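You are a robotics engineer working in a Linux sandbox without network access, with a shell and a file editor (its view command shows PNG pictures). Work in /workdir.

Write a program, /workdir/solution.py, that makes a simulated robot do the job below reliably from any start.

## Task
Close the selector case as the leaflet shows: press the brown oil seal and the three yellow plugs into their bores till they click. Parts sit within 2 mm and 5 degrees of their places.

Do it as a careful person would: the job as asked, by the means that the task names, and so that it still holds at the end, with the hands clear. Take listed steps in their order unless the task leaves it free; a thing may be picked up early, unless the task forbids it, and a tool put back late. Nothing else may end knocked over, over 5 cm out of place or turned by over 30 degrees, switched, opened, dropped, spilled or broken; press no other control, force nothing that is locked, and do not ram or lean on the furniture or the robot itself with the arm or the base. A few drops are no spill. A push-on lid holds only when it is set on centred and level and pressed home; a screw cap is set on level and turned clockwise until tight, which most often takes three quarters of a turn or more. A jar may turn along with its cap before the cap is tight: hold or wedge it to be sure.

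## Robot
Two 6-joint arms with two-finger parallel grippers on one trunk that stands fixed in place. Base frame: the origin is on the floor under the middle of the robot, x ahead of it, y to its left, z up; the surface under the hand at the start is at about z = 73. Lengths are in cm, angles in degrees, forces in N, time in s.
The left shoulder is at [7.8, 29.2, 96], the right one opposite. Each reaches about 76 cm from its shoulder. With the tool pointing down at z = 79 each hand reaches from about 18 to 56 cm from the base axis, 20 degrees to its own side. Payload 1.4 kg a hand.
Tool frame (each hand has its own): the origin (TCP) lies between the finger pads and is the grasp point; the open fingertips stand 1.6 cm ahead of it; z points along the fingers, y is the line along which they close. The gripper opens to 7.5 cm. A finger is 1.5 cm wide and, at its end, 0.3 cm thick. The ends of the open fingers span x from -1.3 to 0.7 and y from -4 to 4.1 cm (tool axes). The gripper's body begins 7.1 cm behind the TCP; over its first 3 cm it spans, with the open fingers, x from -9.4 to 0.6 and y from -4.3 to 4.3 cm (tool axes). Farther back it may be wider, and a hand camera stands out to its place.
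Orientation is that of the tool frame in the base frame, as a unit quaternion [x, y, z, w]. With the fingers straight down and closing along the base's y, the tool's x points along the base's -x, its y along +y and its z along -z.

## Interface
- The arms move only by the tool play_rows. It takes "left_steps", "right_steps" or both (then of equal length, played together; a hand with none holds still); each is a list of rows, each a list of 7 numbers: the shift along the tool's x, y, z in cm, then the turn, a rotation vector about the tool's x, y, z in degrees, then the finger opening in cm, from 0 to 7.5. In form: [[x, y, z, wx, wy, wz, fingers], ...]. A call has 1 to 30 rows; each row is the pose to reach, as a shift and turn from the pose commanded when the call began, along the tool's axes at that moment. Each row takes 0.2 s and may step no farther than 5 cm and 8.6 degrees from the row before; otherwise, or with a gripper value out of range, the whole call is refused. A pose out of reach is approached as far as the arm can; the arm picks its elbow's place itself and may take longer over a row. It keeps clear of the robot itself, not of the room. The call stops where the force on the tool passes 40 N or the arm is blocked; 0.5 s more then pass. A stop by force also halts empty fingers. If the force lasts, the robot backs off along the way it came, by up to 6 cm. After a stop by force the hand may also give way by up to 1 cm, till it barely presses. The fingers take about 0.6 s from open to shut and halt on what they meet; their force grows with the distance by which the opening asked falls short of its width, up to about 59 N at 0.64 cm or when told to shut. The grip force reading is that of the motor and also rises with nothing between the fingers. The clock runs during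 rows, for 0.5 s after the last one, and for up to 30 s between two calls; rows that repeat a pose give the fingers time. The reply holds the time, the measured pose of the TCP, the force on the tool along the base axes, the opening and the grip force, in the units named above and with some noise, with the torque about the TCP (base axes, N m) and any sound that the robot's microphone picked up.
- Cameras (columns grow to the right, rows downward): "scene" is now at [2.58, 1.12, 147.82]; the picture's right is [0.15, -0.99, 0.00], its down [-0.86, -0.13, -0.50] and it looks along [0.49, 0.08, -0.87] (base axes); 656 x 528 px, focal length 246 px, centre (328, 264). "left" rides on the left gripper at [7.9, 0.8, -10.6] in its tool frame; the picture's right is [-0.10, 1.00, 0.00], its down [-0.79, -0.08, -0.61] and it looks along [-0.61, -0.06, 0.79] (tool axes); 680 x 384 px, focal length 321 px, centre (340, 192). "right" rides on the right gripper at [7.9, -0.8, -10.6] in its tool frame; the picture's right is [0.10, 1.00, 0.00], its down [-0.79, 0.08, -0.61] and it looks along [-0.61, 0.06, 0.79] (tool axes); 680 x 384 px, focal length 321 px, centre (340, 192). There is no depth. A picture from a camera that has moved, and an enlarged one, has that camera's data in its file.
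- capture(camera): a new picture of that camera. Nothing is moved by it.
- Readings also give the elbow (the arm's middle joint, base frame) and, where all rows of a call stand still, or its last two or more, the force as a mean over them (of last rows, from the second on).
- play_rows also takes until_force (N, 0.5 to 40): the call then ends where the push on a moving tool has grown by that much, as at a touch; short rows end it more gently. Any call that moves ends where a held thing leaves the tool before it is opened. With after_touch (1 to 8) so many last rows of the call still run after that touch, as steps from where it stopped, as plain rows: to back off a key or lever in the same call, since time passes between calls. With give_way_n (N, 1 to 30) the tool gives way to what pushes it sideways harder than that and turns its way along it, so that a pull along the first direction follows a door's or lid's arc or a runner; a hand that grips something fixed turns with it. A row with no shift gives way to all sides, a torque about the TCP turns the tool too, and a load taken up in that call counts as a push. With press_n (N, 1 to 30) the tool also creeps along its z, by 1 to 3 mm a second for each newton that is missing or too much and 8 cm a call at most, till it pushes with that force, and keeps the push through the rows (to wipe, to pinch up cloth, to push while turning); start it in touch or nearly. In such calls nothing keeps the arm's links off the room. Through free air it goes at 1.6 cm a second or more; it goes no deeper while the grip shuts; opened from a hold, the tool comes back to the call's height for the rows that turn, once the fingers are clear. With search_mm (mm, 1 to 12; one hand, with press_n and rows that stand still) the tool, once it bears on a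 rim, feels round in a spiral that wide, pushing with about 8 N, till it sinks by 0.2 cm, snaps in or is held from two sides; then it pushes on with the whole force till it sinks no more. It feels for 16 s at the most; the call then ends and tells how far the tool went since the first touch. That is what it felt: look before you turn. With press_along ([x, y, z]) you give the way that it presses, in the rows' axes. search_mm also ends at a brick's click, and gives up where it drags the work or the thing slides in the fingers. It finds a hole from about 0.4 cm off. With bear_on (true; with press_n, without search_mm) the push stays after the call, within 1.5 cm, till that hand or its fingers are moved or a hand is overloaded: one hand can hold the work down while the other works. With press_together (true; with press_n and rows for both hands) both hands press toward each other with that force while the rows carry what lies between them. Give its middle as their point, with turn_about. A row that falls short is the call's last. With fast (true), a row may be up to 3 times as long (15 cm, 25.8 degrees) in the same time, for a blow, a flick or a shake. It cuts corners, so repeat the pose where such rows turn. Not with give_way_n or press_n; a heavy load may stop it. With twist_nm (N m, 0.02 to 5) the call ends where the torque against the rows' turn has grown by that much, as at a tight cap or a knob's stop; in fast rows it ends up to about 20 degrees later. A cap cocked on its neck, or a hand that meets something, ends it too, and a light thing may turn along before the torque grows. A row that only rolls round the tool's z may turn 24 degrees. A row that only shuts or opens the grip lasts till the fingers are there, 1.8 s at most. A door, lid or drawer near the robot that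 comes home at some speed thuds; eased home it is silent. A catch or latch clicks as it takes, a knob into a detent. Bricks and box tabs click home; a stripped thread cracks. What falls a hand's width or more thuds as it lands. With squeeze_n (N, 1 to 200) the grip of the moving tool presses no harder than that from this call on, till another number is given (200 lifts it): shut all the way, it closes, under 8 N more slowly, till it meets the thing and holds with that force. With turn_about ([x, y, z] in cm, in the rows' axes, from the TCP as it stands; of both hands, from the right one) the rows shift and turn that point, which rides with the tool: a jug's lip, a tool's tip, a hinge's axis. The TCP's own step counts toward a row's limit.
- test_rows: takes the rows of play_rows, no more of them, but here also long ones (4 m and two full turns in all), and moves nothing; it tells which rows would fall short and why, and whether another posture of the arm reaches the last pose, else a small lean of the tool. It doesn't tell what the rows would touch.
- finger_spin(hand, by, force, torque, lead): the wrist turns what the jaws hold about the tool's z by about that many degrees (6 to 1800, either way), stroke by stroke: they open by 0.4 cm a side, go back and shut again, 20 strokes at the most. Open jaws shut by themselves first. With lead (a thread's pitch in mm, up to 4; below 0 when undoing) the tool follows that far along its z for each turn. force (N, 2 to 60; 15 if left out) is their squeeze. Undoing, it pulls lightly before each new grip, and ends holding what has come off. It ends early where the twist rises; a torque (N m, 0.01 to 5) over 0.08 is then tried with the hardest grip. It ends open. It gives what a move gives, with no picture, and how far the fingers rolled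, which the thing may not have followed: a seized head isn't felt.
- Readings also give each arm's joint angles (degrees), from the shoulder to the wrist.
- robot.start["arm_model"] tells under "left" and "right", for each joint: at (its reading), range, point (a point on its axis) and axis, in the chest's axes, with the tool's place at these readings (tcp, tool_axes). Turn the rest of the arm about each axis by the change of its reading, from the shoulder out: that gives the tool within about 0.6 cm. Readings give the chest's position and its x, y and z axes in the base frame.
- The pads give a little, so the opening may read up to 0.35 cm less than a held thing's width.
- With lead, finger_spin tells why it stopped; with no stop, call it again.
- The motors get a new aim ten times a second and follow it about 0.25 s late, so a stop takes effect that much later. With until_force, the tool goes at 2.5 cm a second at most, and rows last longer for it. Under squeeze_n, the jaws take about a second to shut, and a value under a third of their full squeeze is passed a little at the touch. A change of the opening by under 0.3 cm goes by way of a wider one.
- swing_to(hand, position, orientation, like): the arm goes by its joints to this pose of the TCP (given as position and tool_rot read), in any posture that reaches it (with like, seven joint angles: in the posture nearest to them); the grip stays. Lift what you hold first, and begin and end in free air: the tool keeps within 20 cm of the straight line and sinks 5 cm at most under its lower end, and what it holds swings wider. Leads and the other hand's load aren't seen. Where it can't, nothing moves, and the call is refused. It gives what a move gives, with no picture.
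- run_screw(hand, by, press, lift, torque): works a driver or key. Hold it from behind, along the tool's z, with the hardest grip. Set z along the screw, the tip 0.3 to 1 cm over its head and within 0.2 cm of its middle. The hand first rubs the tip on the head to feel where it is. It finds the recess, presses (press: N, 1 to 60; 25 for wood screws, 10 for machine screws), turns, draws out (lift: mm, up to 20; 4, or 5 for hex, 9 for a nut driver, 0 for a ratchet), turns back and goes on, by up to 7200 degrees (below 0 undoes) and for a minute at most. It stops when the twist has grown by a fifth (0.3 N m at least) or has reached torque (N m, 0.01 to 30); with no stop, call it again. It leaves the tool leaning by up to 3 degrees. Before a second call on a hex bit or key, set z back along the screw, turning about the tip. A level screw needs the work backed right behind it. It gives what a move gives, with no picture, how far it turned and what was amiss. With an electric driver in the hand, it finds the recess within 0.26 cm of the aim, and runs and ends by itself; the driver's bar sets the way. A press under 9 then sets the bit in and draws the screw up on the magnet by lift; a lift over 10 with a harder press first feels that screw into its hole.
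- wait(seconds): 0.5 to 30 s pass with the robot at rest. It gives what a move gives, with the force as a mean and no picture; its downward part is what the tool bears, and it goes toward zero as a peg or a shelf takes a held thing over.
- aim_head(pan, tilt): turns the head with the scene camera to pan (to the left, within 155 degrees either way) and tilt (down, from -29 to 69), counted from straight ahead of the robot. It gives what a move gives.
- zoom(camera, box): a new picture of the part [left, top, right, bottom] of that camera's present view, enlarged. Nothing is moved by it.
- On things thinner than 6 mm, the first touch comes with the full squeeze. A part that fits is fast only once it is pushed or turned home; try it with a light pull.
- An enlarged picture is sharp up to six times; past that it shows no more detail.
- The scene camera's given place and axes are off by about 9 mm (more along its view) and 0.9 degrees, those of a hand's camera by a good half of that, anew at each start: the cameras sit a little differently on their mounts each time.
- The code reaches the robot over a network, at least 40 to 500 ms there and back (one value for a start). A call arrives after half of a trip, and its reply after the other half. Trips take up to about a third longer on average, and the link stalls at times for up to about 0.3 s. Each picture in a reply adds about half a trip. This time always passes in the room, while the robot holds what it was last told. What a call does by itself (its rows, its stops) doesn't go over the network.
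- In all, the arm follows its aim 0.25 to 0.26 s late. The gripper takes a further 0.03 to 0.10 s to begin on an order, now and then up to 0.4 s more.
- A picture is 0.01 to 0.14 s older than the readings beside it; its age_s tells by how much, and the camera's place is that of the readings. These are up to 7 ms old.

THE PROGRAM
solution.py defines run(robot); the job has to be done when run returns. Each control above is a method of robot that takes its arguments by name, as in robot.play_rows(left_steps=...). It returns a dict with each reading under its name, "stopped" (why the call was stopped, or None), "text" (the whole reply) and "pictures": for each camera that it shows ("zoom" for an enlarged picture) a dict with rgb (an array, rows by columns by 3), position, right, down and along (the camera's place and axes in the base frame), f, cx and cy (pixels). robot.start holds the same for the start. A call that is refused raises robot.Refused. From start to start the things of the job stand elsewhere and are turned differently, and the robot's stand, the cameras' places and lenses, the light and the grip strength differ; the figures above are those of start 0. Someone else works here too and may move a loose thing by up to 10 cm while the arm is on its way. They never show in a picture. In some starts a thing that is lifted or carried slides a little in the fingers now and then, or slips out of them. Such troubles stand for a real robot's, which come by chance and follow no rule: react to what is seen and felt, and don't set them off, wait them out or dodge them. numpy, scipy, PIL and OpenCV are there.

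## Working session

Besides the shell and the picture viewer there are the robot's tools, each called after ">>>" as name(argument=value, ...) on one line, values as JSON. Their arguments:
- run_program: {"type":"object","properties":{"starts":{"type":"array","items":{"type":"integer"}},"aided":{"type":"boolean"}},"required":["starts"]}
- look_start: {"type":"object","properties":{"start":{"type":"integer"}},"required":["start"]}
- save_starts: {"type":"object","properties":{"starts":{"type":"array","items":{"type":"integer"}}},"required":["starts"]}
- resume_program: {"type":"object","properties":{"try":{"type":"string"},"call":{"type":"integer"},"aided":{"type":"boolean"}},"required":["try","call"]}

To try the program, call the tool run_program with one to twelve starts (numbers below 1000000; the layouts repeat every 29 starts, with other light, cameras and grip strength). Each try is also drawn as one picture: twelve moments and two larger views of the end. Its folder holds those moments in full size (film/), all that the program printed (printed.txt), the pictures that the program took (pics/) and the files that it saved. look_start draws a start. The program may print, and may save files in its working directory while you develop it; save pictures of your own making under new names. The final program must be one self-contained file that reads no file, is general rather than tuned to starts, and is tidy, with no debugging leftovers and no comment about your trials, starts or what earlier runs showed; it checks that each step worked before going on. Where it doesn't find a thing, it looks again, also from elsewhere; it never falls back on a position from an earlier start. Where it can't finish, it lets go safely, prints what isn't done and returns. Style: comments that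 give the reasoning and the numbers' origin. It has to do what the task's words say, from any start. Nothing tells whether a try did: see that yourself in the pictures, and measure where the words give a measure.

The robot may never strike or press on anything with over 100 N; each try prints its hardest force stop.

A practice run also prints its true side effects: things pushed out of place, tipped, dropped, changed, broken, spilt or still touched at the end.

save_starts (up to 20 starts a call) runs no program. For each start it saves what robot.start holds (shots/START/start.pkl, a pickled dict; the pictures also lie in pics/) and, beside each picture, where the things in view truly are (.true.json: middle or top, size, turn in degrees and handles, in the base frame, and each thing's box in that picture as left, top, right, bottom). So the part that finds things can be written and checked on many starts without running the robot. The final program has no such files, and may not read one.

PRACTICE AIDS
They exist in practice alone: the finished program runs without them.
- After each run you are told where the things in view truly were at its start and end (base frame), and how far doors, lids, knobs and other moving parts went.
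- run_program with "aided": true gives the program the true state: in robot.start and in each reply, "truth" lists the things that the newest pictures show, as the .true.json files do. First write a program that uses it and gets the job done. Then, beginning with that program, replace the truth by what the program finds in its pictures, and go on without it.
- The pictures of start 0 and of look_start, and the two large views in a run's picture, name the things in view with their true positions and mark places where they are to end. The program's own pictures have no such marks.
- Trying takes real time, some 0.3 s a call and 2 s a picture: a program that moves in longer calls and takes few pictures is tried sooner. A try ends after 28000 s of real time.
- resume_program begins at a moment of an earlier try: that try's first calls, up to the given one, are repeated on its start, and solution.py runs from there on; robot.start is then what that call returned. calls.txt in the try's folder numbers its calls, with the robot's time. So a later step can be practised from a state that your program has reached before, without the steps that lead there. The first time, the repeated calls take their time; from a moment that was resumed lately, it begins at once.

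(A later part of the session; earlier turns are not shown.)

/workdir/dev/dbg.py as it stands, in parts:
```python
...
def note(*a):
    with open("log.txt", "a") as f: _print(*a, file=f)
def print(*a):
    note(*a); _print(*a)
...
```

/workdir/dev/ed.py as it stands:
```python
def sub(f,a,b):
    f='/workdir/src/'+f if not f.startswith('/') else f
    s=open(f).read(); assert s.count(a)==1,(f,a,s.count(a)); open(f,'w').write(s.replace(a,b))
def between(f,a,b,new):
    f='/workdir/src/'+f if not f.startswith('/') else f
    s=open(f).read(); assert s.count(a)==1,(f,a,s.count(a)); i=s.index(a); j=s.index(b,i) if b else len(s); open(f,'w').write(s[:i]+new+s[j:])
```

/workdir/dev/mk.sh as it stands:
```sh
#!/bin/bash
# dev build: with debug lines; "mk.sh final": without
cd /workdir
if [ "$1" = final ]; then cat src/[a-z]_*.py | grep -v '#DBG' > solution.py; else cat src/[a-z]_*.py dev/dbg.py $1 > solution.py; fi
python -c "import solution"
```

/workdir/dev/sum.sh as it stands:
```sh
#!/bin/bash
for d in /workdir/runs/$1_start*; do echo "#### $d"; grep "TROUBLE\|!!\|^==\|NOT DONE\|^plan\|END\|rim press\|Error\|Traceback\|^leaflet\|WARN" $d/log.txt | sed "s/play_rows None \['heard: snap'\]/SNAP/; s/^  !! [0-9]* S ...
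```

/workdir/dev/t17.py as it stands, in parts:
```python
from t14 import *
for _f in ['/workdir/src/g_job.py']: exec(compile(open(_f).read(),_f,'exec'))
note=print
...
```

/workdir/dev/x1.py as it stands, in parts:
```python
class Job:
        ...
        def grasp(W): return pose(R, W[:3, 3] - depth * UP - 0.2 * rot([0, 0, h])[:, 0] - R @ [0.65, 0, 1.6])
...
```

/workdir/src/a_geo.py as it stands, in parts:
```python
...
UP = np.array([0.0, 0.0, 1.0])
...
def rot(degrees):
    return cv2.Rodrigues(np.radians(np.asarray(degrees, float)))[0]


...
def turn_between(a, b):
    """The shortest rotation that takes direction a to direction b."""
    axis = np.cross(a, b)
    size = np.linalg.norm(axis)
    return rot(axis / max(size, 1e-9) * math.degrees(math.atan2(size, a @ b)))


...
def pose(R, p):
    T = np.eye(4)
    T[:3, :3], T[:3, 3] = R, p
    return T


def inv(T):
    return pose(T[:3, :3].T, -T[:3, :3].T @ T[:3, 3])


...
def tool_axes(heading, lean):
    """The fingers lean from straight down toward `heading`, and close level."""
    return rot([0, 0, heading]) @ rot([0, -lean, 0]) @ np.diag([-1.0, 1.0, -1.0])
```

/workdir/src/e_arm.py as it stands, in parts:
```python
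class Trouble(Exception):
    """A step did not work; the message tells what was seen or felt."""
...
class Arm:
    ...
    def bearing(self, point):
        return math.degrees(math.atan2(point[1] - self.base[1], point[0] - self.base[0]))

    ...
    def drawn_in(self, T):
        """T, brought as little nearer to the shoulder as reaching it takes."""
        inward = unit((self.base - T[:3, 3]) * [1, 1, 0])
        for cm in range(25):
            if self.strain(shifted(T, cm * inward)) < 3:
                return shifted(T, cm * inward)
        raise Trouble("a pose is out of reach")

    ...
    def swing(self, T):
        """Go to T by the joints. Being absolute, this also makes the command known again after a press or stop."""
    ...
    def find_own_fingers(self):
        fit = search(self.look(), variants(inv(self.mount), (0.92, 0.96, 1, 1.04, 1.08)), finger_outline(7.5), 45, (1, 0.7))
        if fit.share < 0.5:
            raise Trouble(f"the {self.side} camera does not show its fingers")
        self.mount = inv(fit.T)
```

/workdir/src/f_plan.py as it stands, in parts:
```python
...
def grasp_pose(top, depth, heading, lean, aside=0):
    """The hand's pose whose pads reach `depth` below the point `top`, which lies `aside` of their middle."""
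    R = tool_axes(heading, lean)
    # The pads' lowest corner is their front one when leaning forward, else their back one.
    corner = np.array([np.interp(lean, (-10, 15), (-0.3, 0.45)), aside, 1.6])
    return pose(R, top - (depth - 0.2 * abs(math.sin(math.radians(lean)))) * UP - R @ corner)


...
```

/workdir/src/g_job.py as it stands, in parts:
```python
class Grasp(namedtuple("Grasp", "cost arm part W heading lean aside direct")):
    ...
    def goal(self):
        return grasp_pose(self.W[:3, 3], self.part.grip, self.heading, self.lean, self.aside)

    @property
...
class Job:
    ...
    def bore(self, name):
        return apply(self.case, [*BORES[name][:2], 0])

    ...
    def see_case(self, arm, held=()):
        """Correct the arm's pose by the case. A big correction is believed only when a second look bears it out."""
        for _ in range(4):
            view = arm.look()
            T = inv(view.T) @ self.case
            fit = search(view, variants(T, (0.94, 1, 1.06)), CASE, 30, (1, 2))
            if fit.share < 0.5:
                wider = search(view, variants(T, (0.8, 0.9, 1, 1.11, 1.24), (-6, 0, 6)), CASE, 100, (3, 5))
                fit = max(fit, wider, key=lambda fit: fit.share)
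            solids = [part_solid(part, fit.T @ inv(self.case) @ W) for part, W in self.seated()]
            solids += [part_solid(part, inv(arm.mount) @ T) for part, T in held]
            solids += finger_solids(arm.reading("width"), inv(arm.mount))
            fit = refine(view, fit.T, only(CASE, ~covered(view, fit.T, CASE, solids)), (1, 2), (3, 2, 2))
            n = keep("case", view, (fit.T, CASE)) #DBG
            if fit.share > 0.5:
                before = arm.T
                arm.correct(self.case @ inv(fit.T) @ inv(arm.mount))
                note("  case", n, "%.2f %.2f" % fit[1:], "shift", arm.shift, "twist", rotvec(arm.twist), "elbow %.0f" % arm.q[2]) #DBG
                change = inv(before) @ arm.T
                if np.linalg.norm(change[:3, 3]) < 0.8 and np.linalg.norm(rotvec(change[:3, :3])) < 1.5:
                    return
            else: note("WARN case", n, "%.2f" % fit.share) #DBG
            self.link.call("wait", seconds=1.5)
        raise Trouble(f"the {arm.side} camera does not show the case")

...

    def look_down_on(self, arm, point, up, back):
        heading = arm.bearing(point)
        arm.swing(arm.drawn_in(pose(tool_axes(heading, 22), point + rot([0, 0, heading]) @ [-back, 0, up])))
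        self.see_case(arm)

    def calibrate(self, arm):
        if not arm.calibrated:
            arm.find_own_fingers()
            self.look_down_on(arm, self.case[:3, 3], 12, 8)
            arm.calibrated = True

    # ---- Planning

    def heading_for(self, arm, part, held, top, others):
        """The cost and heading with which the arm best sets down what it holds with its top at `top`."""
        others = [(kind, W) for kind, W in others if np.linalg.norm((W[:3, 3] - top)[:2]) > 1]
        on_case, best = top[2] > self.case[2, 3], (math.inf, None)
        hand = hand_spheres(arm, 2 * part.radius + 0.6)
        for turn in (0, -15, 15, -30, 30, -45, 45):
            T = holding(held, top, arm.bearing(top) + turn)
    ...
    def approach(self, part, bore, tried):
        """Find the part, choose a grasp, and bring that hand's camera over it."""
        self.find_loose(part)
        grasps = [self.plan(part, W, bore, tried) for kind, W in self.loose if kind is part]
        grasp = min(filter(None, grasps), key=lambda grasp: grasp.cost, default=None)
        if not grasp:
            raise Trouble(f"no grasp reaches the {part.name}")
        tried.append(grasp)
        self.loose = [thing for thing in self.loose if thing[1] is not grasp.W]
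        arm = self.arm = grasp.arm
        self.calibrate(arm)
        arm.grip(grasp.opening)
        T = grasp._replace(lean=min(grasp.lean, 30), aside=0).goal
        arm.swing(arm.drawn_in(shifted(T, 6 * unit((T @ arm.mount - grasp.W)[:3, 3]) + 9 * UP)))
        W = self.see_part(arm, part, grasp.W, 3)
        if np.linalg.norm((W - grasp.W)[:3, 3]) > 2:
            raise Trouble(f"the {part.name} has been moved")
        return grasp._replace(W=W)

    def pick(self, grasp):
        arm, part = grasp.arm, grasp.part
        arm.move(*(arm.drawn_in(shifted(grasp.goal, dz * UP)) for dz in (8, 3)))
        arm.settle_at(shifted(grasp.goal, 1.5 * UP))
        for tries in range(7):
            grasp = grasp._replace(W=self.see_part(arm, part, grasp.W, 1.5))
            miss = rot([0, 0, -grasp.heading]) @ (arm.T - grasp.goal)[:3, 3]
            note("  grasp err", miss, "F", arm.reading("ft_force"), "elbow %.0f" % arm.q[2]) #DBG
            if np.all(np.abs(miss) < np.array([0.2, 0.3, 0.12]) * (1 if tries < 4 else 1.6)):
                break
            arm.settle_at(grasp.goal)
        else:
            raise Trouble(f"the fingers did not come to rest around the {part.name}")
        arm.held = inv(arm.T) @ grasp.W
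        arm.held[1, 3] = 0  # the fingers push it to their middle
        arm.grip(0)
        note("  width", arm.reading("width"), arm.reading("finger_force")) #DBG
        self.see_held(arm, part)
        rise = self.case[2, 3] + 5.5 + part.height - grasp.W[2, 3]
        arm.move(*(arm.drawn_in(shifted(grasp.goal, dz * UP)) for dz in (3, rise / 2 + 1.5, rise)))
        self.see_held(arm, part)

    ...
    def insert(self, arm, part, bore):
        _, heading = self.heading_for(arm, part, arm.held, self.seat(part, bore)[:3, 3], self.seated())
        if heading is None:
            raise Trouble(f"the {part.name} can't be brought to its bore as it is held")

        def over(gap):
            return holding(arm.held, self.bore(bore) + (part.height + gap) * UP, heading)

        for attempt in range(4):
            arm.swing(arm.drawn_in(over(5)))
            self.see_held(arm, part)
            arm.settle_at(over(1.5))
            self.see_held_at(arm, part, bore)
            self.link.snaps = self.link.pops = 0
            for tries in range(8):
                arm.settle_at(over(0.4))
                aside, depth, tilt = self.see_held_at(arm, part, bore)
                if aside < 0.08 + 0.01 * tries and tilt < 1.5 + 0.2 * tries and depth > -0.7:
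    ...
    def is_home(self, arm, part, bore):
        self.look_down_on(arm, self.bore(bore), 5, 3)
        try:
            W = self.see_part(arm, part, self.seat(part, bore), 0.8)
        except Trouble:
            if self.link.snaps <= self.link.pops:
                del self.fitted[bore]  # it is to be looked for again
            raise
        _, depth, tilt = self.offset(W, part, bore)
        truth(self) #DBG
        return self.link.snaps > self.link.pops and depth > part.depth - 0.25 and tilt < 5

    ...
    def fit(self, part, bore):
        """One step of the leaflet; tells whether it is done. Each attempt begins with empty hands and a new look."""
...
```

```bash
cd /workdir; sed -n '/== wide/,$p' runs/025_start15/log.txt | grep -v "narrow" | cut -c1-190 | head -40; echo; sed -n '/== wide/,/== narrow/p' runs/025_start3/log.txt | grep -v "narrow" | cut -c1-190 | head -28; echo;  sed -n '/== narrow plug near/,$p' runs/025_start3/log.txt | cut -c1-190 | head -24
```

```text
== wide plug wide t=85
scene 33 wide plug 0.90 0.19 [71.04 24.82 74.46] in case [-28.    16.41  -5.8 ]
plan left h -5 lean 38 aside 0.0 direct cost 5.1 gap 7.9 elbow 32
  part 39 0.89 0.15 [71.01 23.94 74.47] [-0.62 -0.1 ] in tool [ 1.85 -1.83 15.05] [-28.86   0.32 -49.5 ]
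  part 40 0.00 9.00 [70.99 23.9  74.43] [-0.59 -0.12] in tool [1.25 0.01 2.55] [-34.87  -0.2  -45.46]
WARN part 40 0.00
  part 41 0.09 0.40 [69.14 23.75 74.47] [ 6.47 -1.99] in tool [ 2.57 -0.28  1.37] [-40.18  -1.49 -40.82]
WARN part 41 0.09
TROUBLE the left camera does not show the wide plug where it should be
    truth oil seal [53.7, 1.2, 80.5] 0 [79.9, 81.1]
    truth wide bore plug [73.7, 30.8, 73.8] 0 [73.0, 74.7]
  case 54 1.00 0.13 shift [ 0.69 -0.28 -0.3 ] twist [-1.22  4.11  4.3 ] elbow 72
  case 55 1.00 0.12 shift [ 0.69 -0.29 -0.29] twist [-1.2   4.15  4.3 ] elbow 72
scene 56 wide plug 0.97 0.15 [74.02 32.38 73.59] in case [-34.04  18.19  -5.8 ]
plan left h 11 lean 50 aside 0.0  cost 6.6 gap 4.0 elbow 56
  part 62 0.93 0.13 [74.83 31.11 74.43] [-0.58 -1.  ] in tool [-1.28 -0.5  17.4 ] [-28.86  -1.67 -49.47]
TROUBLE the wide plug has been moved
    truth oil seal [53.7, 1.2, 80.5] 0 [79.9, 81.1]
    truth wide bore plug [73.7, 30.8, 73.8] 0 [73.0, 74.7]
scene 75 wide plug 0.96 0.15 [74.2  32.16 73.53] in case [-33.72  18.26  -5.8 ]
plan left h -5 lean 50 aside 0.0  cost 7.4 gap 3.6 elbow 57
  part 81 0.93 0.16 [74.82 30.68 74.46] [-0.55  0.04] in tool [-1.56 -0.66 17.2 ] [-28.56   0.75 -49.66]
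TROUBLE the wide plug has been moved
    truth oil seal [53.7, 1.2, 80.5] 0 [79.9, 81.1]
    truth wide bore plug [73.7, 30.8, 73.8] 0 [73.0, 74.7]
scene 94 wide plug 0.98 0.16 [74.04 32.18 73.47] in case [-33.65  18.02  -5.8 ]
plan left h 15 lean 50 aside 0.0  cost 7.9 gap 4.5 elbow 55
  part 100 0.91 0.18 [74.85 31.21 74.46] [-0.63 -1.43] in tool [-2.01 -0.57 17.14] [-28.1   -1.78 -49.9 ]
TROUBLE the wide plug has been moved
    truth oil seal [53.7, 1.2, 80.5] 0 [79.9, 81.1]
    truth wide bore plug [73.7, 30.8, 73.8] 0 [73.0, 74.7]
scene 113 wide plug 0.97 0.15 [74.19 32.1  73.49] in case [-33.59  18.19  -5.8 ]
plan left h -5 lean 50 aside 0.0  cost 8.3 gap 3.7 elbow 57
  part 119 0.91 0.16 [74.79 30.65 74.44] [-0.51  0.09] in tool [-1.51 -0.53 17.24] [-28.87   0.91 -49.48]
TROUBLE the wide plug has been moved
    truth oil seal [53.7, 1.2, 80.5] 0 [79.9, 81.1]
    truth wide bore plug [73.7, 30.8, 73.8] 0 [73.0, 74.7]
scene 132 wide plug 0.97 0.16 [74.11 32.23 73.55] in case [-33.81  18.2   -5.8 ]
plan left h 10 lean 50 aside 0.0  cost 8.6 gap 4.2 elbow 56
  part 138 0.93 0.17 [74.77 31.12 74.48] [-0.57 -1.06] in tool [-1.56 -0.25 17.17] [-28.58  -1.76 -49.63]

== wide plug wide t=91
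scene 37 wide plug 0.95 0.18 [60.82 17.41 74.36] in case [-16.46   6.92  -5.8 ]
plan left h -63 lean 38 aside 0.0 direct cost 4.9 gap 2.0 elbow 47
  part 41 0.91 0.17 [60.5  15.29 75.76] [1.4  7.01] in tool [-2.94 -0.06 12.89] [-21.62   2.4  -53.  ]
TROUBLE the wide plug has been moved
    truth oil seal [53.7, 6.2, 80.5] 0 [79.9, 81.1]
    truth wide bore plug [60.5, 17.5, 73.8] 0 [73.0, 74.7]
scene 44 wide plug 0.96 0.18 [60.81 17.41 74.37] in case [-16.46   6.92  -5.8 ]
plan left h -63 lean 38 aside 0.0 direct cost 5.9 gap 2.0 elbow 47
  part 48 0.89 0.17 [60.42 15.38 75.78] [1.34 6.94] in tool [-2.85 -0.07 12.75] [-21.71   2.43 -52.97]
TROUBLE the wide plug has been moved
    truth oil seal [53.7, 6.2, 80.5] 0 [79.9, 81.1]
    truth wide bore plug [60.5, 17.5, 73.8] 0 [73.0, 74.7]
scene 51 wide plug 0.96 0.18 [60.81 17.41 74.37] in case [-16.46   6.92  -5.8 ]
plan left h -43 lean 38 aside 0.0 direct cost 6.4 gap 1.4 elbow 63
  part 55 0.96 0.13 [60.   15.64 74.8 ] [0.32 4.42] in tool [ 1.35 -2.65 15.19] [-26.4    4.24 -50.67]
  part 56 0.97 0.14 [60.35 16.43 74.14] [0.42 3.67] in tool [1.51 0.9  2.56] [-33.46   2.98 -46.41]
  grasp err [ 0.24 -0.9   1.96] F [-4.9  1.1  2.1] elbow 65
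  part 57 0.98 0.10 [60.32 16.51 74.17] [0.43 3.69] in tool [ 0.42 -0.03  1.25] [-33.55   3.29 -46.33]
  grasp err [0.19 0.03 0.27] F [0.2 1.4 3.2] elbow 64
  part 58 0.98 0.11 [60.34 16.5  74.2 ] [0.39 3.76] in tool [0.03 0.08 1.13] [-33.2    2.85 -46.61]
  grasp err [-0.04 -0.08 -0.07] F [-1.   1.1  3.1] elbow 64
  width 3.22 58.3
  part 59 0.86 0.15 [60.38 16.48 74.16] [0.28 3.76] in tool [0.07 0.02 1.08] [-33.37   2.98 -46.48]
  part 60 0.84 0.14 [60.03 16.65 85.53] [1.58 3.57] in tool [0.06 0.02 1.1 ] [-33.31   2.93 -46.53]
  part 61 0.79 0.15 [50.26  0.54 84.65] [ 4.04 -1.94] in tool [0.07 0.02 1.1 ] [-33.37   2.96 -46.48]
  case 62 1.00 0.11 shift [-1.17 -1.31  1.29] twist [-1.54 -5.53  0.78] elbow 72
  part 63 0.73 0.17 [51.36 -0.21 84.27] [0.21 0.38] in tool [0.06 0.01 1.11] [-33.44   2.95 -46.43]

== narrow plug near t=237
scene 93 narrow plug 0.95 0.20 [65.81 -0.14 74.12] in case [ 0.96 11.82 -5.8 ]
plan right h 37 lean 42 aside 1.9  cost 17.4 gap 0.8 elbow 38
  part 94 0.96 0.11 [65.72 -0.45 74.86] [-0.74  0.33] in tool [ 0.85 -0.13 14.84] [-29.03  -0.05 -49.4 ]
  part 95 0.98 0.12 [65.62  0.09 75.06] [-0.71  0.55] in tool [0.3  2.39 2.06] [-37.91   1.27 -42.94]
  grasp err [-0.42 -0.5   0.77] F [3.9 1.2 1.4] elbow 36
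  part 96 0.99 0.18 [65.64  0.13 75.06] [-0.73  0.59] in tool [-0.21  1.85  1.06] [-38.1    0.89 -42.79]
  grasp err [-0.12  0.05 -0.29] F [ 0.6 -0.8  1.9] elbow 35
  part 97 0.99 0.18 [65.69  0.13 75.02] [-0.71  0.53] in tool [0.01 1.81 1.34] [-37.99   1.07 -42.87]
  grasp err [-0.15  0.09  0.05] F [-2.2 -3.1  2.4] elbow 34
  width 2.34 57.9
  part 98 0.85 0.14 [67.14 -1.05 75.13] [-1.75  0.89] in tool [-0.12  0.01  1.32] [-38.1    1.6  -42.77]
  part 99 0.77 0.14 [65.   -2.11 84.75] [0.4  1.83] in tool [-0.13  0.01  1.33] [-38.11   1.58 -42.75]
scene 101 narrow plug 0.94 0.14 [36.44  1.34 74.49] in case [ -0.25 -17.16  -5.8 ]
plan right h 56 lean 26 aside 0.0 direct cost 0.8 gap 6.6 elbow 111
  part 102 0.94 0.10 [36.17  1.41 74.63] [-0.66 -0.09] in tool [ 0.53  1.07 14.44] [-24.13   0.03 -51.97]
  part 103 0.96 0.11 [35.93  1.57 74.59] [-0.67  0.3 ] in tool [1.31 0.37 2.45] [-25.26   0.75 -51.42]
  grasp err [ 0.39 -0.37  1.73] F [ 0.1 -1.2  4. ] elbow 110
  part 104 0.96 0.13 [35.91  1.59 74.57] [-0.64  0.29] in tool [0.28 0.04 1.14] [-24.89   0.6  -51.61]
  grasp err [ 0.05 -0.04  0.11] F [ 0.5 -1.2  3. ] elbow 112
  width 2.34 58.2
  part 105 0.81 0.14 [35.96  1.52 74.59] [-0.62  0.52] in tool [0.27 0.   1.1 ] [-25.     0.57 -51.55]
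  part 106 0.86 0.28 [35.79  1.26 85.93] [0.18 1.09] in tool [0.23 0.   1.15] [-24.98   0.57 -51.56]
  part 107 0.82 0.12 [51.46 -4.37 87.96] [-1.2  -1.21] in tool [0.26 0.   1.11] [-24.99   0.54 -51.55]
```

```bash
cd /workdir; cat > dev/slides.py <<'E'
import glob,re,sys,numpy as np
np.set_printoptions(precision=2,suppress=True)
for f in sorted(sum((glob.glob(f'/workdir/runs/{r}_start*/log.txt') for r in sys.argv[1:]),[])):
    held=False
    for l in open(f):
        if l.startswith('  width'): held=True; last=None; k=0
        elif l.startswith((' press','scene','==','TROUBLE')): held=False
        elif held and 'in tool' in l:
            v=np.array(re.findall(r'-?\d+\.\d*',l.split('in tool')[1]),float); k+=1
            if last is not None and (np.abs(v-last)[:3].max()>0.13 or np.abs(v-last)[3:].max()>1.5): print(f.split('/')[-2],l.split()[1],'look',k,v-last)
            last=v
E
python dev/slides.py 018 025; grep -h "!!" runs/0{18,25}_*/log.txt | sed 's/!! [0-9]*//' | sort | uniq -c
```

```text
      1    play_rows None ['heard: pop']
     69    play_rows None ['heard: snap']
```

```bash
cd /workdir/dev; cat > /tmp/p3.py <<'E'
import sys; sys.path.insert(0,'/workdir/dev')
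from ed import *
sub('g_job.py','''        return grasp_pose(self.W[:3, 3], self.part.grip, self.heading, self.lean, self.aside)
''','''        standing = pose(turn_between(UP, self.W[:3, 2]), self.W[:3, 3])
        return standing @ grasp_pose(np.zeros(3), self.part.grip, self.heading, self.lean, self.aside)
''')
sub('g_job.py','''        tried.append(grasp)
''','''        confirmed = any(np.linalg.norm(old.W - grasp.W) < 1 for old in tried)
        tried.append(grasp)
''')
sub('g_job.py','''[:3, 3]) > 2:
            raise Trouble(f"the {part.name} has been moved")''','''[:3, 3]) > 3 and not confirmed:
            raise Trouble(f"the {part.name} has been moved")''')
sub('g_job.py','self.case[2, 3] + 5.5 + part.height','self.case[2, 3] + 7 + part.height')
sub('g_job.py','arm.swing(arm.drawn_in(over(5)))','arm.swing(arm.drawn_in(over(6.5)))')
between('g_job.py','    def look_down_on','    # ---- Planning','''    def hold_over(self, arm, point, up, back):
        heading = arm.bearing(point)
        arm.swing(arm.drawn_in(pose(tool_axes(heading, 22), point + rot([0, 0, heading]) @ [-back, 0, up])))

    def calibrate(self, arm):
        if not arm.calibrated:
            found = arm.find_own_fingers()
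            self.hold_over(arm, self.case[:3, 3], 12, 8)
            if not (found or arm.find_own_fingers()):
                raise Trouble(f"the {arm.side} camera does not show its fingers")
            self.see_case(arm)
            arm.calibrated = True

''')
sub('g_job.py','''        self.look_down_on(arm, self.bore(bore), 5, 3)
''','''        self.hold_over(arm, self.bore(bore), 5, 3)
        self.see_case(arm)
''')
sub('e_arm.py','''        if fit.share < 0.5:
            raise Trouble(f"the {self.side} camera does not show its fingers")
        self.mount = inv(fit.T)
''','''        note("  fingers %.2f" % fit.share) #DBG
        if fit.share > 0.5:
            self.mount = inv(fit.T)
        return fit.share > 0.5
''')
E
python /tmp/p3.py && ./mk.sh
cat > sum.sh <<'E'
#!/bin/bash
# only what is unusual
for d in /workdir/runs/$1_start*; do echo -n "${d##*_} "; grep "TROUBLE\|!!\|^==\|NOT DONE\|END\|rim press\|Error\|Traceback\|WARN\|press 7" $d/log.txt | sed "s/play_rows None \['heard: snap'\]/SNAP/; s/^  !! [0-9]* SNAP/S/; s/^ press 7/p/; s/^ rim press /r/; s/^== .* \(\w*\) t=.*/=\1/; s/END \[.*\]/END/" | cut -c1-200 | tr '\n' ' '; echo; done
E
```

```text
(no output)
```

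>>> run_program(starts=[15,29,30,32,33,34,35,36,37,38,39,42], aided=true)

```text
start 15: the program ran to its end; ended at 418 s after 304 calls; force stops 0; side effects: none; picture: runs/026_start15/film.png
truly, at the start (base frame, cm): oil seal middle [44.7, 19.5, 73.6], turned -33.0 degrees; wide bore plug middle [69.9, 23.9, 73.8], turned 153.0 degrees; narrow bore plug middle [45.2, -18.6, 73.8], turned 20.0 degrees; narrow bore plug middle [36.3, -2.2, 73.8], turned 10.0 degrees; star knob middle [47.8, 35.7, 74.0], turned -90.0 degrees; star knob middle [55.3, 35.7, 74.0], turned -90.0 degrees; yellow tilting fixture middle [53.1, 56.8, 79.5], turned to -0.0 degrees (shut 0.0, open 40.0)
truly, at the end (base frame, cm): oil seal middle [53.7, 1.2, 80.5], turned -74.0 degrees; wide bore plug middle [51.7, -4.8, 80.7], turned 93.0 degrees; narrow bore plug middle [51.5, -9.2, 80.6], turned -2.0 degrees; narrow bore plug middle [55.7, -7.4, 80.6], turned -7.0 degrees; star knob middle [47.8, 35.7, 74.0], turned -90.0 degrees
truly, parts that move: yellow tilting fixture turns from 0 (shut) to 40 (open) degrees: -0 at the start, -0 to -0 on the way, -0 at the end
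TROUBLE the left camera does not show the oil seal where it should be
TROUBLE a pose is out of reach
TROUBLE a pose is out of reach

start 29: the program ran to its end; ended at 340 s after 205 calls; force stops 0; side effects: none; picture: runs/026_start29/film.png
truly, at the start (base frame, cm): oil seal middle [33.4, 7.9, 73.6], turned 95.0 degrees; wide bore plug middle [50.1, 20.4, 73.8], turned 8.0 degrees; narrow bore plug middle [51.4, -16.9, 73.8], turned 69.0 degrees; narrow bore plug middle [37.3, -1.7, 73.8], turned -67.0 degrees; star knob middle [47.8, 40.7, 74.0], turned -90.0 degrees; star knob middle [55.3, 40.7, 74.0], turned -90.0 degrees
truly, at the end (base frame, cm): oil seal middle [53.7, 6.2, 80.5], turned 108.0 degrees; wide bore plug middle [51.7, 0.2, 80.7], turned -14.0 degrees; narrow bore plug middle [51.5, -4.2, 80.6], turned 83.0 degrees; narrow bore plug middle [55.7, -2.4, 80.6], turned -81.0 degrees; star knob middle [47.8, 40.7, 74.0], turned -90.0 degrees
truly, parts that move: yellow tilting fixture turns from 0 (shut) to 40 (open) degrees: -0 at the start, -0 to -0 on the way, -0 at the end

start 30: the program ran to its end; ended at 462 s after 266 calls; force stops 0; side effects: none; picture: runs/026_start30/film.png
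truly, at the start (base frame, cm): oil seal middle [44.2, 15.7, 73.6], turned 75.0 degrees; wide bore plug middle [66.6, -7.2, 73.8], turned -41.0 degrees; narrow bore plug middle [54.0, -24.2, 73.8], turned 87.0 degrees; narrow bore plug middle [40.5, -7.8, 73.8], turned 117.0 degrees; star knob middle [47.8, 35.7, 74.0], turned -90.0 degrees
truly, at the end (base frame, cm): oil seal middle [53.7, 1.2, 80.5], turned 66.0 degrees; wide bore plug middle [51.7, -4.8, 80.7], turned -67.0 degrees; narrow bore plug middle [51.5, -9.2, 80.6], turned 104.0 degrees; narrow bore plug middle [55.7, -7.4, 80.6], turned 108.0 degrees; star knob middle [47.8, 35.7, 74.0], turned -90.0 degrees; star knob middle [55.3, 35.7, 74.0], turned -90.0 degrees
TROUBLE a pose is out of reach

start 32: the program ran to its end; ended at 346 s after 245 calls; force stops 0; side effects: none; picture: runs/026_start32/film.png
truly, at the start (base frame, cm): oil seal middle [45.1, 21.3, 73.6], turned 138.0 degrees; wide bore plug middle [52.5, 22.1, 73.8], turned -119.0 degrees; narrow bore plug middle [65.4, 0.1, 73.8], turned -4.0 degrees; narrow bore plug middle [32.5, 0.8, 73.8], turned 5.0 degrees; star knob middle [47.8, 40.7, 74.0], turned -90.0 degrees; yellow tilting fixture middle [53.1, 61.8, 79.5], turned to -0.0 degrees (shut 0.0, open 40.0)
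truly, at the end (base frame, cm): oil seal middle [53.7, 6.2, 80.5], turned 125.0 degrees; wide bore plug middle [51.7, 0.2, 80.7], turned -142.0 degrees; narrow bore plug middle [51.5, -4.2, 80.7], turned -18.0 degrees; narrow bore plug middle [55.7, -2.4, 80.6], turned -15.0 degrees; star knob middle [47.8, 40.7, 74.0], turned -90.0 degrees
truly, parts that move: yellow tilting fixture turns from 0 (shut) to 40 (open) degrees: -0 at the start, -0 to -0 on the way, -0 at the end

start 33: the program ran to its end; ended at 324 s after 206 calls; force stops 0; side effects: none; picture: runs/026_start33/film.png
truly, at the start (base frame, cm): oil seal middle [36.9, 8.5, 73.6], turned 57.0 degrees; wide bore plug middle [64.5, 15.9, 73.8], turned 83.0 degrees; narrow bore plug middle [54.7, -29.1, 73.8], turned 54.0 degrees; narrow bore plug middle [43.1, -20.8, 73.8], turned -33.0 degrees
truly, at the end (base frame, cm): oil seal middle [53.7, 1.2, 80.5], turned 61.0 degrees; wide bore plug middle [51.7, -4.8, 80.7], turned 59.0 degrees; narrow bore plug middle [51.5, -9.2, 80.6], turned 79.0 degrees; narrow bore plug middle [55.7, -7.4, 80.6], turned -22.0 degrees; star knob middle [47.8, 35.7, 74.0], turned -90.0 degrees; star knob middle [55.3, 35.7, 74.0], turned -90.0 degrees

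start 34: the program ran to its end; ended at 303 s after 224 calls; force stops 0; side effects: none; picture: runs/026_start34/film.png
truly, at the start (base frame, cm): oil seal middle [35.5, -15.7, 73.6], turned -157.0 degrees; wide bore plug middle [23.5, -26.9, 73.8], turned -27.0 degrees; narrow bore plug middle [44.4, -46.6, 73.8], turned -78.0 degrees; narrow bore plug middle [55.9, -38.4, 73.8], turned -32.0 degrees; leaflet middle [51.2, -64.7, 86.3], turned -133.0 degrees; star knob middle [62.6, -5.0, 74.0], turned -135.0 degrees
truly, at the end (base frame, cm): oil seal middle [42.4, -33.6, 80.5], turned 172.0 degrees; wide bore plug middle [36.7, -36.4, 80.7], turned -111.0 degrees; narrow bore plug middle [33.5, -39.4, 80.6], turned -73.0 degrees; narrow bore plug middle [37.7, -41.1, 80.6], turned -76.0 degrees
truly, parts that move: yellow tilting fixture turns from 0 (shut) to 40 (open) degrees: -0 at the start, -0 to -0 on the way, -0 at the end
TROUBLE the right camera does not show the narrow plug where it should be

start 35: the program ran to its end; ended at 296 s after 220 calls; force stops 0; side effects: none; picture: runs/026_start35/film.png
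truly, at the start (base frame, cm): oil seal middle [35.9, -7.4, 73.6], turned 77.0 degrees; wide bore plug middle [51.7, 14.8, 73.8], turned 99.0 degrees; narrow bore plug middle [52.2, -34.0, 73.8], turned -158.0 degrees; narrow bore plug middle [56.6, -24.9, 73.8], turned 154.0 degrees; star knob middle [47.8, 30.7, 74.0], turned -90.0 degrees
truly, at the end (base frame, cm): oil seal middle [53.7, -3.8, 80.5], turned 68.0 degrees; wide bore plug middle [51.7, -9.8, 80.7], turned 76.0 degrees; narrow bore plug middle [55.7, -12.4, 80.6], turned -132.0 degrees; narrow bore plug middle [51.5, -14.2, 80.6], turned 168.0 degrees; star knob middle [47.8, 30.7, 74.0], turned -90.0 degrees; star knob middle [55.3, 30.7, 74.0], turned -90.0 degrees
truly, parts that move: yellow tilting fixture turns from 0 (shut) to 40 (open) degrees: -0 at the start, -0 to -0 on the way, -0 at the end

start 36: the program ran to its end; ended at 275 s after 205 calls; force stops 0; side effects: none; picture: runs/026_start36/film.png
truly, at the start (base frame, cm): oil seal middle [42.6, 22.8, 73.6], turned 23.0 degrees; wide bore plug middle [64.9, 16.2, 73.8], turned 76.0 degrees; narrow bore plug middle [55.2, -20.2, 73.8], turned -19.0 degrees; narrow bore plug middle [53.0, -30.9, 73.8], turned 37.0 degrees; star knob middle [47.8, 35.7, 74.0], turned -90.0 degrees; star knob middle [55.3, 35.7, 74.0], turned -90.0 degrees
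truly, at the end (base frame, cm): oil seal middle [53.7, 1.2, 80.5], turned 4.0 degrees; wide bore plug middle [51.7, -4.8, 80.7], turned 51.0 degrees; narrow bore plug middle [51.5, -9.2, 80.6], turned -6.0 degrees; narrow bore plug middle [55.7, -7.4, 80.6], turned 63.0 degrees; star knob middle [47.8, 35.7, 74.0], turned -90.0 degrees
truly, parts that move: yellow tilting fixture turns from 0 (shut) to 40 (open) degrees: -0 at the start, -0 to -0 on the way, -0 at the end

start 37: the program ran to its end; ended at 337 s after 259 calls; force stops 1, the hardest at 40 N; side effects: none; picture: runs/026_start37/film.png
truly, at the start (base frame, cm): oil seal middle [38.7, -5.9, 73.6], turned 89.0 degrees; wide bore plug middle [38.2, 17.8, 73.8], turned -174.0 degrees; narrow bore plug middle [54.9, -14.7, 73.8], turned -76.0 degrees; narrow bore plug middle [35.8, -12.9, 73.8], turned 109.0 degrees; star knob middle [47.8, 40.7, 74.0], turned -90.0 degrees; star knob middle [55.3, 40.7, 74.0], turned -90.0 degrees
truly, at the end (base frame, cm): oil seal middle [53.7, 6.2, 80.5], turned 94.0 degrees; wide bore plug middle [51.7, 0.2, 80.7], turned 174.0 degrees; narrow bore plug middle [51.5, -4.2, 80.6], turned -89.0 degrees; narrow bore plug middle [55.7, -2.4, 80.6], turned 91.0 degrees; star knob middle [47.8, 40.7, 74.0], turned -90.0 degrees
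TROUBLE the left arm was stopped: stopped in row 9 (left hand): the force on the tool passed its limit at 40 N (the readings are from after the stop); the commanded pose is now the measured one
TROUBLE the right camera does not show the narrow plug where it should be

start 38: the program ran to its end; ended at 284 s after 217 calls; force stops 0; side effects: none; picture: runs/026_start38/film.png
truly, at the start (base frame, cm): oil seal middle [38.7, 9.3, 73.6], turned -133.0 degrees; wide bore plug middle [50.7, 21.4, 73.8], turned -69.0 degrees; narrow bore plug middle [40.6, -5.6, 73.8], turned 37.0 degrees; narrow bore plug middle [57.7, 19.8, 73.8], turned 11.0 degrees; star knob middle [47.8, 40.7, 74.0], turned -90.0 degrees; star knob middle [55.3, 40.7, 74.0], turned -90.0 degrees
truly, at the end (base frame, cm): oil seal middle [53.7, 6.2, 80.5], turned -127.0 degrees; wide bore plug middle [51.7, 0.2, 80.7], turned -91.0 degrees; narrow bore plug middle [55.7, -2.4, 80.6], turned 40.0 degrees; narrow bore plug middle [51.5, -4.2, 80.7], turned -16.0 degrees; star knob middle [47.8, 40.7, 74.0], turned -90.0 degrees
truly, parts that move: yellow tilting fixture turns from 0 (shut) to 40 (open) degrees: -0 at the start, -0 to -0 on the way, -0 at the end
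TROUBLE the right camera does not show the narrow plug where it should be

start 39: the program ran to its end; ended at 293 s after 219 calls; force stops 0; side effects: none; picture: runs/026_start39/film.png
truly, at the start (base frame, cm): oil seal middle [40.0, -3.1, 73.6], turned -163.0 degrees; wide bore plug middle [35.5, 20.6, 73.8], turned 88.0 degrees; narrow bore plug middle [31.7, -5.3, 73.8], turned 48.0 degrees; narrow bore plug middle [55.6, -14.0, 73.8], turned -21.0 degrees; star knob middle [47.8, 40.7, 74.0], turned -90.0 degrees; star knob middle [55.3, 40.7, 74.0], turned -90.0 degrees
truly, at the end (base frame, cm): oil seal middle [53.7, 6.2, 80.5], turned -144.0 degrees; wide bore plug middle [51.7, 0.2, 80.7], turned 70.0 degrees; narrow bore plug middle [55.7, -2.4, 80.6], turned 32.0 degrees; narrow bore plug middle [51.5, -4.2, 80.6], turned -60.0 degrees; star knob middle [47.8, 40.7, 74.0], turned -90.0 degrees
truly, parts that move: yellow tilting fixture turns from 0 (shut) to 40 (open) degrees: -0 at the start, -0 to -0 on the way, -0 at the end

start 42: the program ran to its end; ended at 449 s after 303 calls; force stops 0; side effects: none; picture: runs/026_start42/film.png
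truly, at the start (base frame, cm): oil seal middle [45.0, 25.5, 73.6], turned 90.0 degrees; wide bore plug middle [39.2, 50.2, 73.8], turned -154.0 degrees; narrow bore plug middle [21.6, 26.6, 73.8], turned 109.0 degrees; narrow bore plug middle [56.5, 26.8, 73.8], turned -155.0 degrees; leaflet middle [57.0, 55.1, 86.3], turned -42.0 degrees; star knob middle [5.0, 62.6, 74.0], turned -45.0 degrees
truly, at the end (base frame, cm): oil seal middle [33.6, 42.4, 80.5], turned 131.0 degrees; wide bore plug middle [36.4, 36.7, 80.7], turned -176.0 degrees; narrow bore plug middle [42.5, 8.6, 73.8], turned 72.0 degrees; narrow bore plug middle [41.1, 37.7, 80.6], turned -128.0 degrees
TROUBLE the left camera does not show the narrow plug where it should be
TROUBLE the fingers did not come to rest around the narrow plug
TROUBLE the fingers did not come to rest around the narrow plug
TROUBLE a pose is out of reach
TROUBLE the left camera does not show the narrow plug where it should be
TROUBLE the fingers did not come to rest around the narrow plug
TROUBLE a pose is out of reach
NOT DONE narrow plug near
```

```bash
cd /workdir; dev/sum.sh 026; python dev/slides.py 026; grep -h fingers runs/026*/log.txt | sort | head -3
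```

```text
start15 =seal WARN part 11 0.00 WARN part 12 0.05 TROUBLE the left camera does not show the oil seal where it should be p r16 S =wide TROUBLE a pose is out of reach TROUBLE a pose is out of reach WARN part 87 0.35 p S =far p S =near p S END t=418 
start29 =seal p r16 S =wide p S =far p S =near p S END t=340 
start30 =seal p r16 S =wide TROUBLE a pose is out of reach p S =far p S =near p S END t=462 
start32 =seal p S   !! 54 play_rows None ['heard: pop'] r16 S =wide p S =far p S =near p S END t=346 
start33 =seal p r16 S =wide p S =far p S =near p S END t=324 
start34 =seal p r16 S =wide p S =far p S =near WARN part 80 0.26 WARN part 81 0.32 TROUBLE the right camera does not show the narrow plug where it should be p S END t=303 
start35 =seal p WARN part 27 0.42 r16 S =wide p S =far p S =near p S END t=296 
start36 =seal p r16 S =wide p S =far p S =near p S END t=275 
start37 =seal p   !! 43 play_rows stopped in row 9 (left hand): the force on the tool passed its limit at 40 N (the readings are from after the stop); the commanded pose is now the measured one ['stopped in row 9 (le TROUBLE the left arm was stopped: stopped in row 9 (left hand): the force on the tool passed its limit at 40 N (the readings are from after the stop); the commanded pose is now the measured one p r16 S =wide p S =far WARN part 80 0.18 WARN part 81 0.42 TROUBLE the right camera does not show the narrow plug where it should be p S =near p S END t=337 
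start38 =seal p r16 S =wide p S =far WARN part 57 0.11 WARN part 58 0.14 TROUBLE the right camera does not show the narrow plug where it should be p S =near p S END t=284 
start39 =seal p r16 S =wide p S =far p S =near p S END t=293 
start42 =seal p WARN part 21 0.38 r16 S =wide p S =far WARN part 54 0.00 WARN part 55 0.00 TROUBLE the left camera does not show the narrow plug where it should be p S =near TROUBLE the fingers did not come to rest around the narrow plug TROUBLE the fingers did not come to rest around the narrow plug TROUBLE a pose is out of reach WARN part 106 0.00 WARN part 107 0.00 TROUBLE the left camera does not show the narrow plug where it should be TROUBLE the fingers did not come to rest around the narrow plug TROUBLE a pose is out of reach NOT DONE narrow plug near END t=449 
026_start34 81 look 2 [-1.01  0.    1.62 -7.79  7.08  0.25]
026_start37 15 look 3 [-0.1  -0.01  0.15  0.06 -0.03 -0.02]
  fingers 0.73
  fingers 0.81
  fingers 0.84
```

```bash
cd /workdir; echo 34; sed -n '/== narrow plug near/,$p' runs/026_start34/log.txt | cut -c1-170 | head -24; echo 37; sed -n '/width/,/TROUBLE/p' runs/026_start37/log.txt | cut -c1-170 | head -18; echo 32;  grep -B8 -A4 pop runs/026_start32/log.txt | cut -c1-170; sed -n 46,56p runs/026_start32/calls.txt | tr '\n' ';'
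```

```text
34
== narrow plug near t=201
scene 74 narrow plug 0.86 0.17 [ 44.84 -46.49  73.87] in case [ 2.71 10.76 -5.8 ]
plan right h -23 lean 6 aside 1.9 direct cost 6.1 gap 1.7 elbow 88
  part 75 0.96 0.14 [ 44.25 -46.24  74.34] [-0.18  0.31] in tool [-3.89 -0.42 15.05] [ -4.01   0.33 -57.15]
  part 76 1.00 0.11 [ 44.2  -46.18  74.34] [-0.01  0.4 ] in tool [0.49 1.98 2.64] [ -6.54   0.2  -56.92]
  grasp err [ 0.17 -0.08  1.72] F [-0.6 -0.1  2.8] elbow 89
  part 77 0.98 0.15 [ 44.19 -46.2   74.31] [0.07 0.47] in tool [0.37 1.96 1.1 ] [ -6.45  -0.08 -56.93]
  grasp err [ 0.23 -0.06  0.18] F [ 0.2 -1.6  3.1] elbow 89
  part 78 0.93 0.16 [ 44.18 -46.18  74.33] [-0.    0.37] in tool [0.17 1.85 1.08] [ -5.97  -0.08 -56.98]
  grasp err [0.05 0.05 0.14] F [ 0.  -0.7  3.4] elbow 89
  part 79 0.92 0.15 [ 44.17 -46.18  74.34] [0.02 0.41] in tool [0.1  1.9  0.88] [ -6.04   0.15 -56.98]
  grasp err [-0.01  0.   -0.07] F [-0.2 -0.1  3.4] elbow 89
  width 2.37 50.7
  part 80 0.26 0.68 [ 43.75 -47.99  73.89] [-7.28 -3.36] in tool [-0.34  0.03  1.12] [ -0.47  -6.4  -56.94]
WARN part 80 0.26
  part 81 0.32 0.48 [ 44.83 -48.45  72.38] [2.63 0.17] in tool [-1.35  0.03  2.74] [ -8.26   0.68 -56.69]
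WARN part 81 0.32
TROUBLE the right camera does not show the narrow plug where it should be
    truth oil seal [42.4, -33.6, 80.5] 0 [79.9, 81.1]
    truth wide bore plug [36.7, -36.4, 80.7] 0 [79.8, 81.5]
    truth narrow bore plug [43.6, -48.3, 73.8] 0 [73.0, 74.7]
    truth narrow bore plug [37.7, -41.1, 80.6] 0 [79.8, 81.5]
scene 83 narrow plug 0.94 0.14 [43.39 -7.86 74.53] in case [-23.59 -16.91  -5.8 ]
plan right h 31 lean 26 aside 0.0 direct cost 0.4 gap 10.6 elbow 114
37
  width 3.83 52.0
  part 13 0.90 0.26 [39.45 -8.52 74.52] [0.14 0.05] in tool [0.3  0.01 1.11] [-25.32   0.   -51.4 ]
  part 14 0.83 0.22 [39.25 -7.93 86.92] [ 1.06 -1.02] in tool [0.36 0.02 1.01] [-25.26  -0.06 -51.43]
  part 15 0.71 0.29 [55.32  4.32 88.77] [-0.99  0.47] in tool [0.26 0.01 1.16] [-25.2   -0.09 -51.45]
  case 16 0.94 0.10 shift [ 1.61 -1.11 -0.46] twist [-0.71  3.96  1.38] elbow 73
  part 17 0.67 0.36 [55.38  4.45 83.2 ] [0.26 0.26] in tool [0.28 0.01 1.14] [-25.31  -0.02 -51.4 ]
  offset [0.17 0.21 1.5 ] tilt 0.4 clicks 0 F [1.4, 1.1, 3.0] [-0.5, 0.5, 1.5]
  case 18 0.86 0.11 shift [ 1.63 -1.09 -0.5 ] twist [-0.75  3.95  1.44] elbow 75
  part 19 0.75 0.30 [55.19  4.28 81.8 ] [0.34 0.04] in tool [0.27 0.01 1.15] [-25.34  -0.04 -51.39]
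  offset [-0.03  0.05  0.1 ] tilt 0.3 clicks 0 F [1.5, 0.5, 4.0] [-2.2, 0.8, 1.5]
 press 7
  case 20 0.88 0.10 shift [ 1.62 -1.07 -0.38] twist [-0.75  3.92  1.47] elbow 76
  part 21 0.64 0.30 [55.29  4.21 81.5 ] [-0.19  0.27] in tool [0.28 0.01 1.13] [-25.16  -0.02 -51.48]
  offset [ 0.08 -0.03 -0.2 ] tilt 0.3 clicks 0 F [-1.4, 0.2, 10.1] [-0.7, 0.8, 0.2]
 press 16
  !! 43 play_rows stopped in row 9 (left hand): the force on the tool passed its limit at 40 N (the readings are from after the stop); the commanded pose is now the measu
TROUBLE the left arm was stopped: stopped in row 9 (left hand): the force on the tool passed its limit at 40 N (the readings are from after the stop); the commanded pose 
  width 3.86 51.6
32
  part 25 0.74 0.21 [53.88  5.66 81.17] [ 0.   -0.16] in tool [0.25 0.01 1.2 ] [-25.46   0.03 -51.33]
  offset [ 0.03 -0.02 -0.53] tilt 0.2 clicks 0 F [4.2, -1.4, 9.7] [-0.9, 0.7, 0.2]
 press 16
    truth oil seal [53.7, 6.2, 80.6] 0 [80.0, 81.2]
  case 26 0.94 0.08 shift [-0.57 -1.44  0.95] twist [-2.06 -5.65  0.67] elbow 59
  part 27 0.77 0.23 [53.89  5.67 81.17] [-0.11 -0.06] in tool [0.26 0.01 1.2 ] [-25.77   0.1  -51.17]
  offset [ 0.03 -0.02 -0.53] tilt 0.1 clicks 0 F [1.7, 1.3, 16.8] [-1.0, 0.3, 1.4]
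  !! 53 play_rows None ['heard: snap']
  !! 54 play_rows None ['heard: pop']
  case 28 0.99 0.08 shift [-0.66 -1.41  0.52] twist [-2.47 -5.38  0.65] elbow 59
  part 29 0.80 0.15 [53.86  5.72 81.23] [ 0.16 -0.07] in tool [-3.61 -0.14  3.14] [-17.78   0.83 -54.46]
  offset [ 0.01  0.04 -0.47] tilt 0.2 clicks 0 F [-0.5, -0.7, -2.2] [-1.2, -0.5, 0.8]
    truth oil seal [53.7, 6.2, 80.6] 0 [80.0, 81.2]
46 58.0 s zoom;47 61.5 s play_rows;48 61.6 s capture;49 62.1 s zoom;50 65.5 s play_rows;51 65.6 s capture;52 66.2 s zoom;53 68.8 s play_rows;54 70.4 s play_rows;55 71.6 s play_rows;56 72.8 s play_rows;
```

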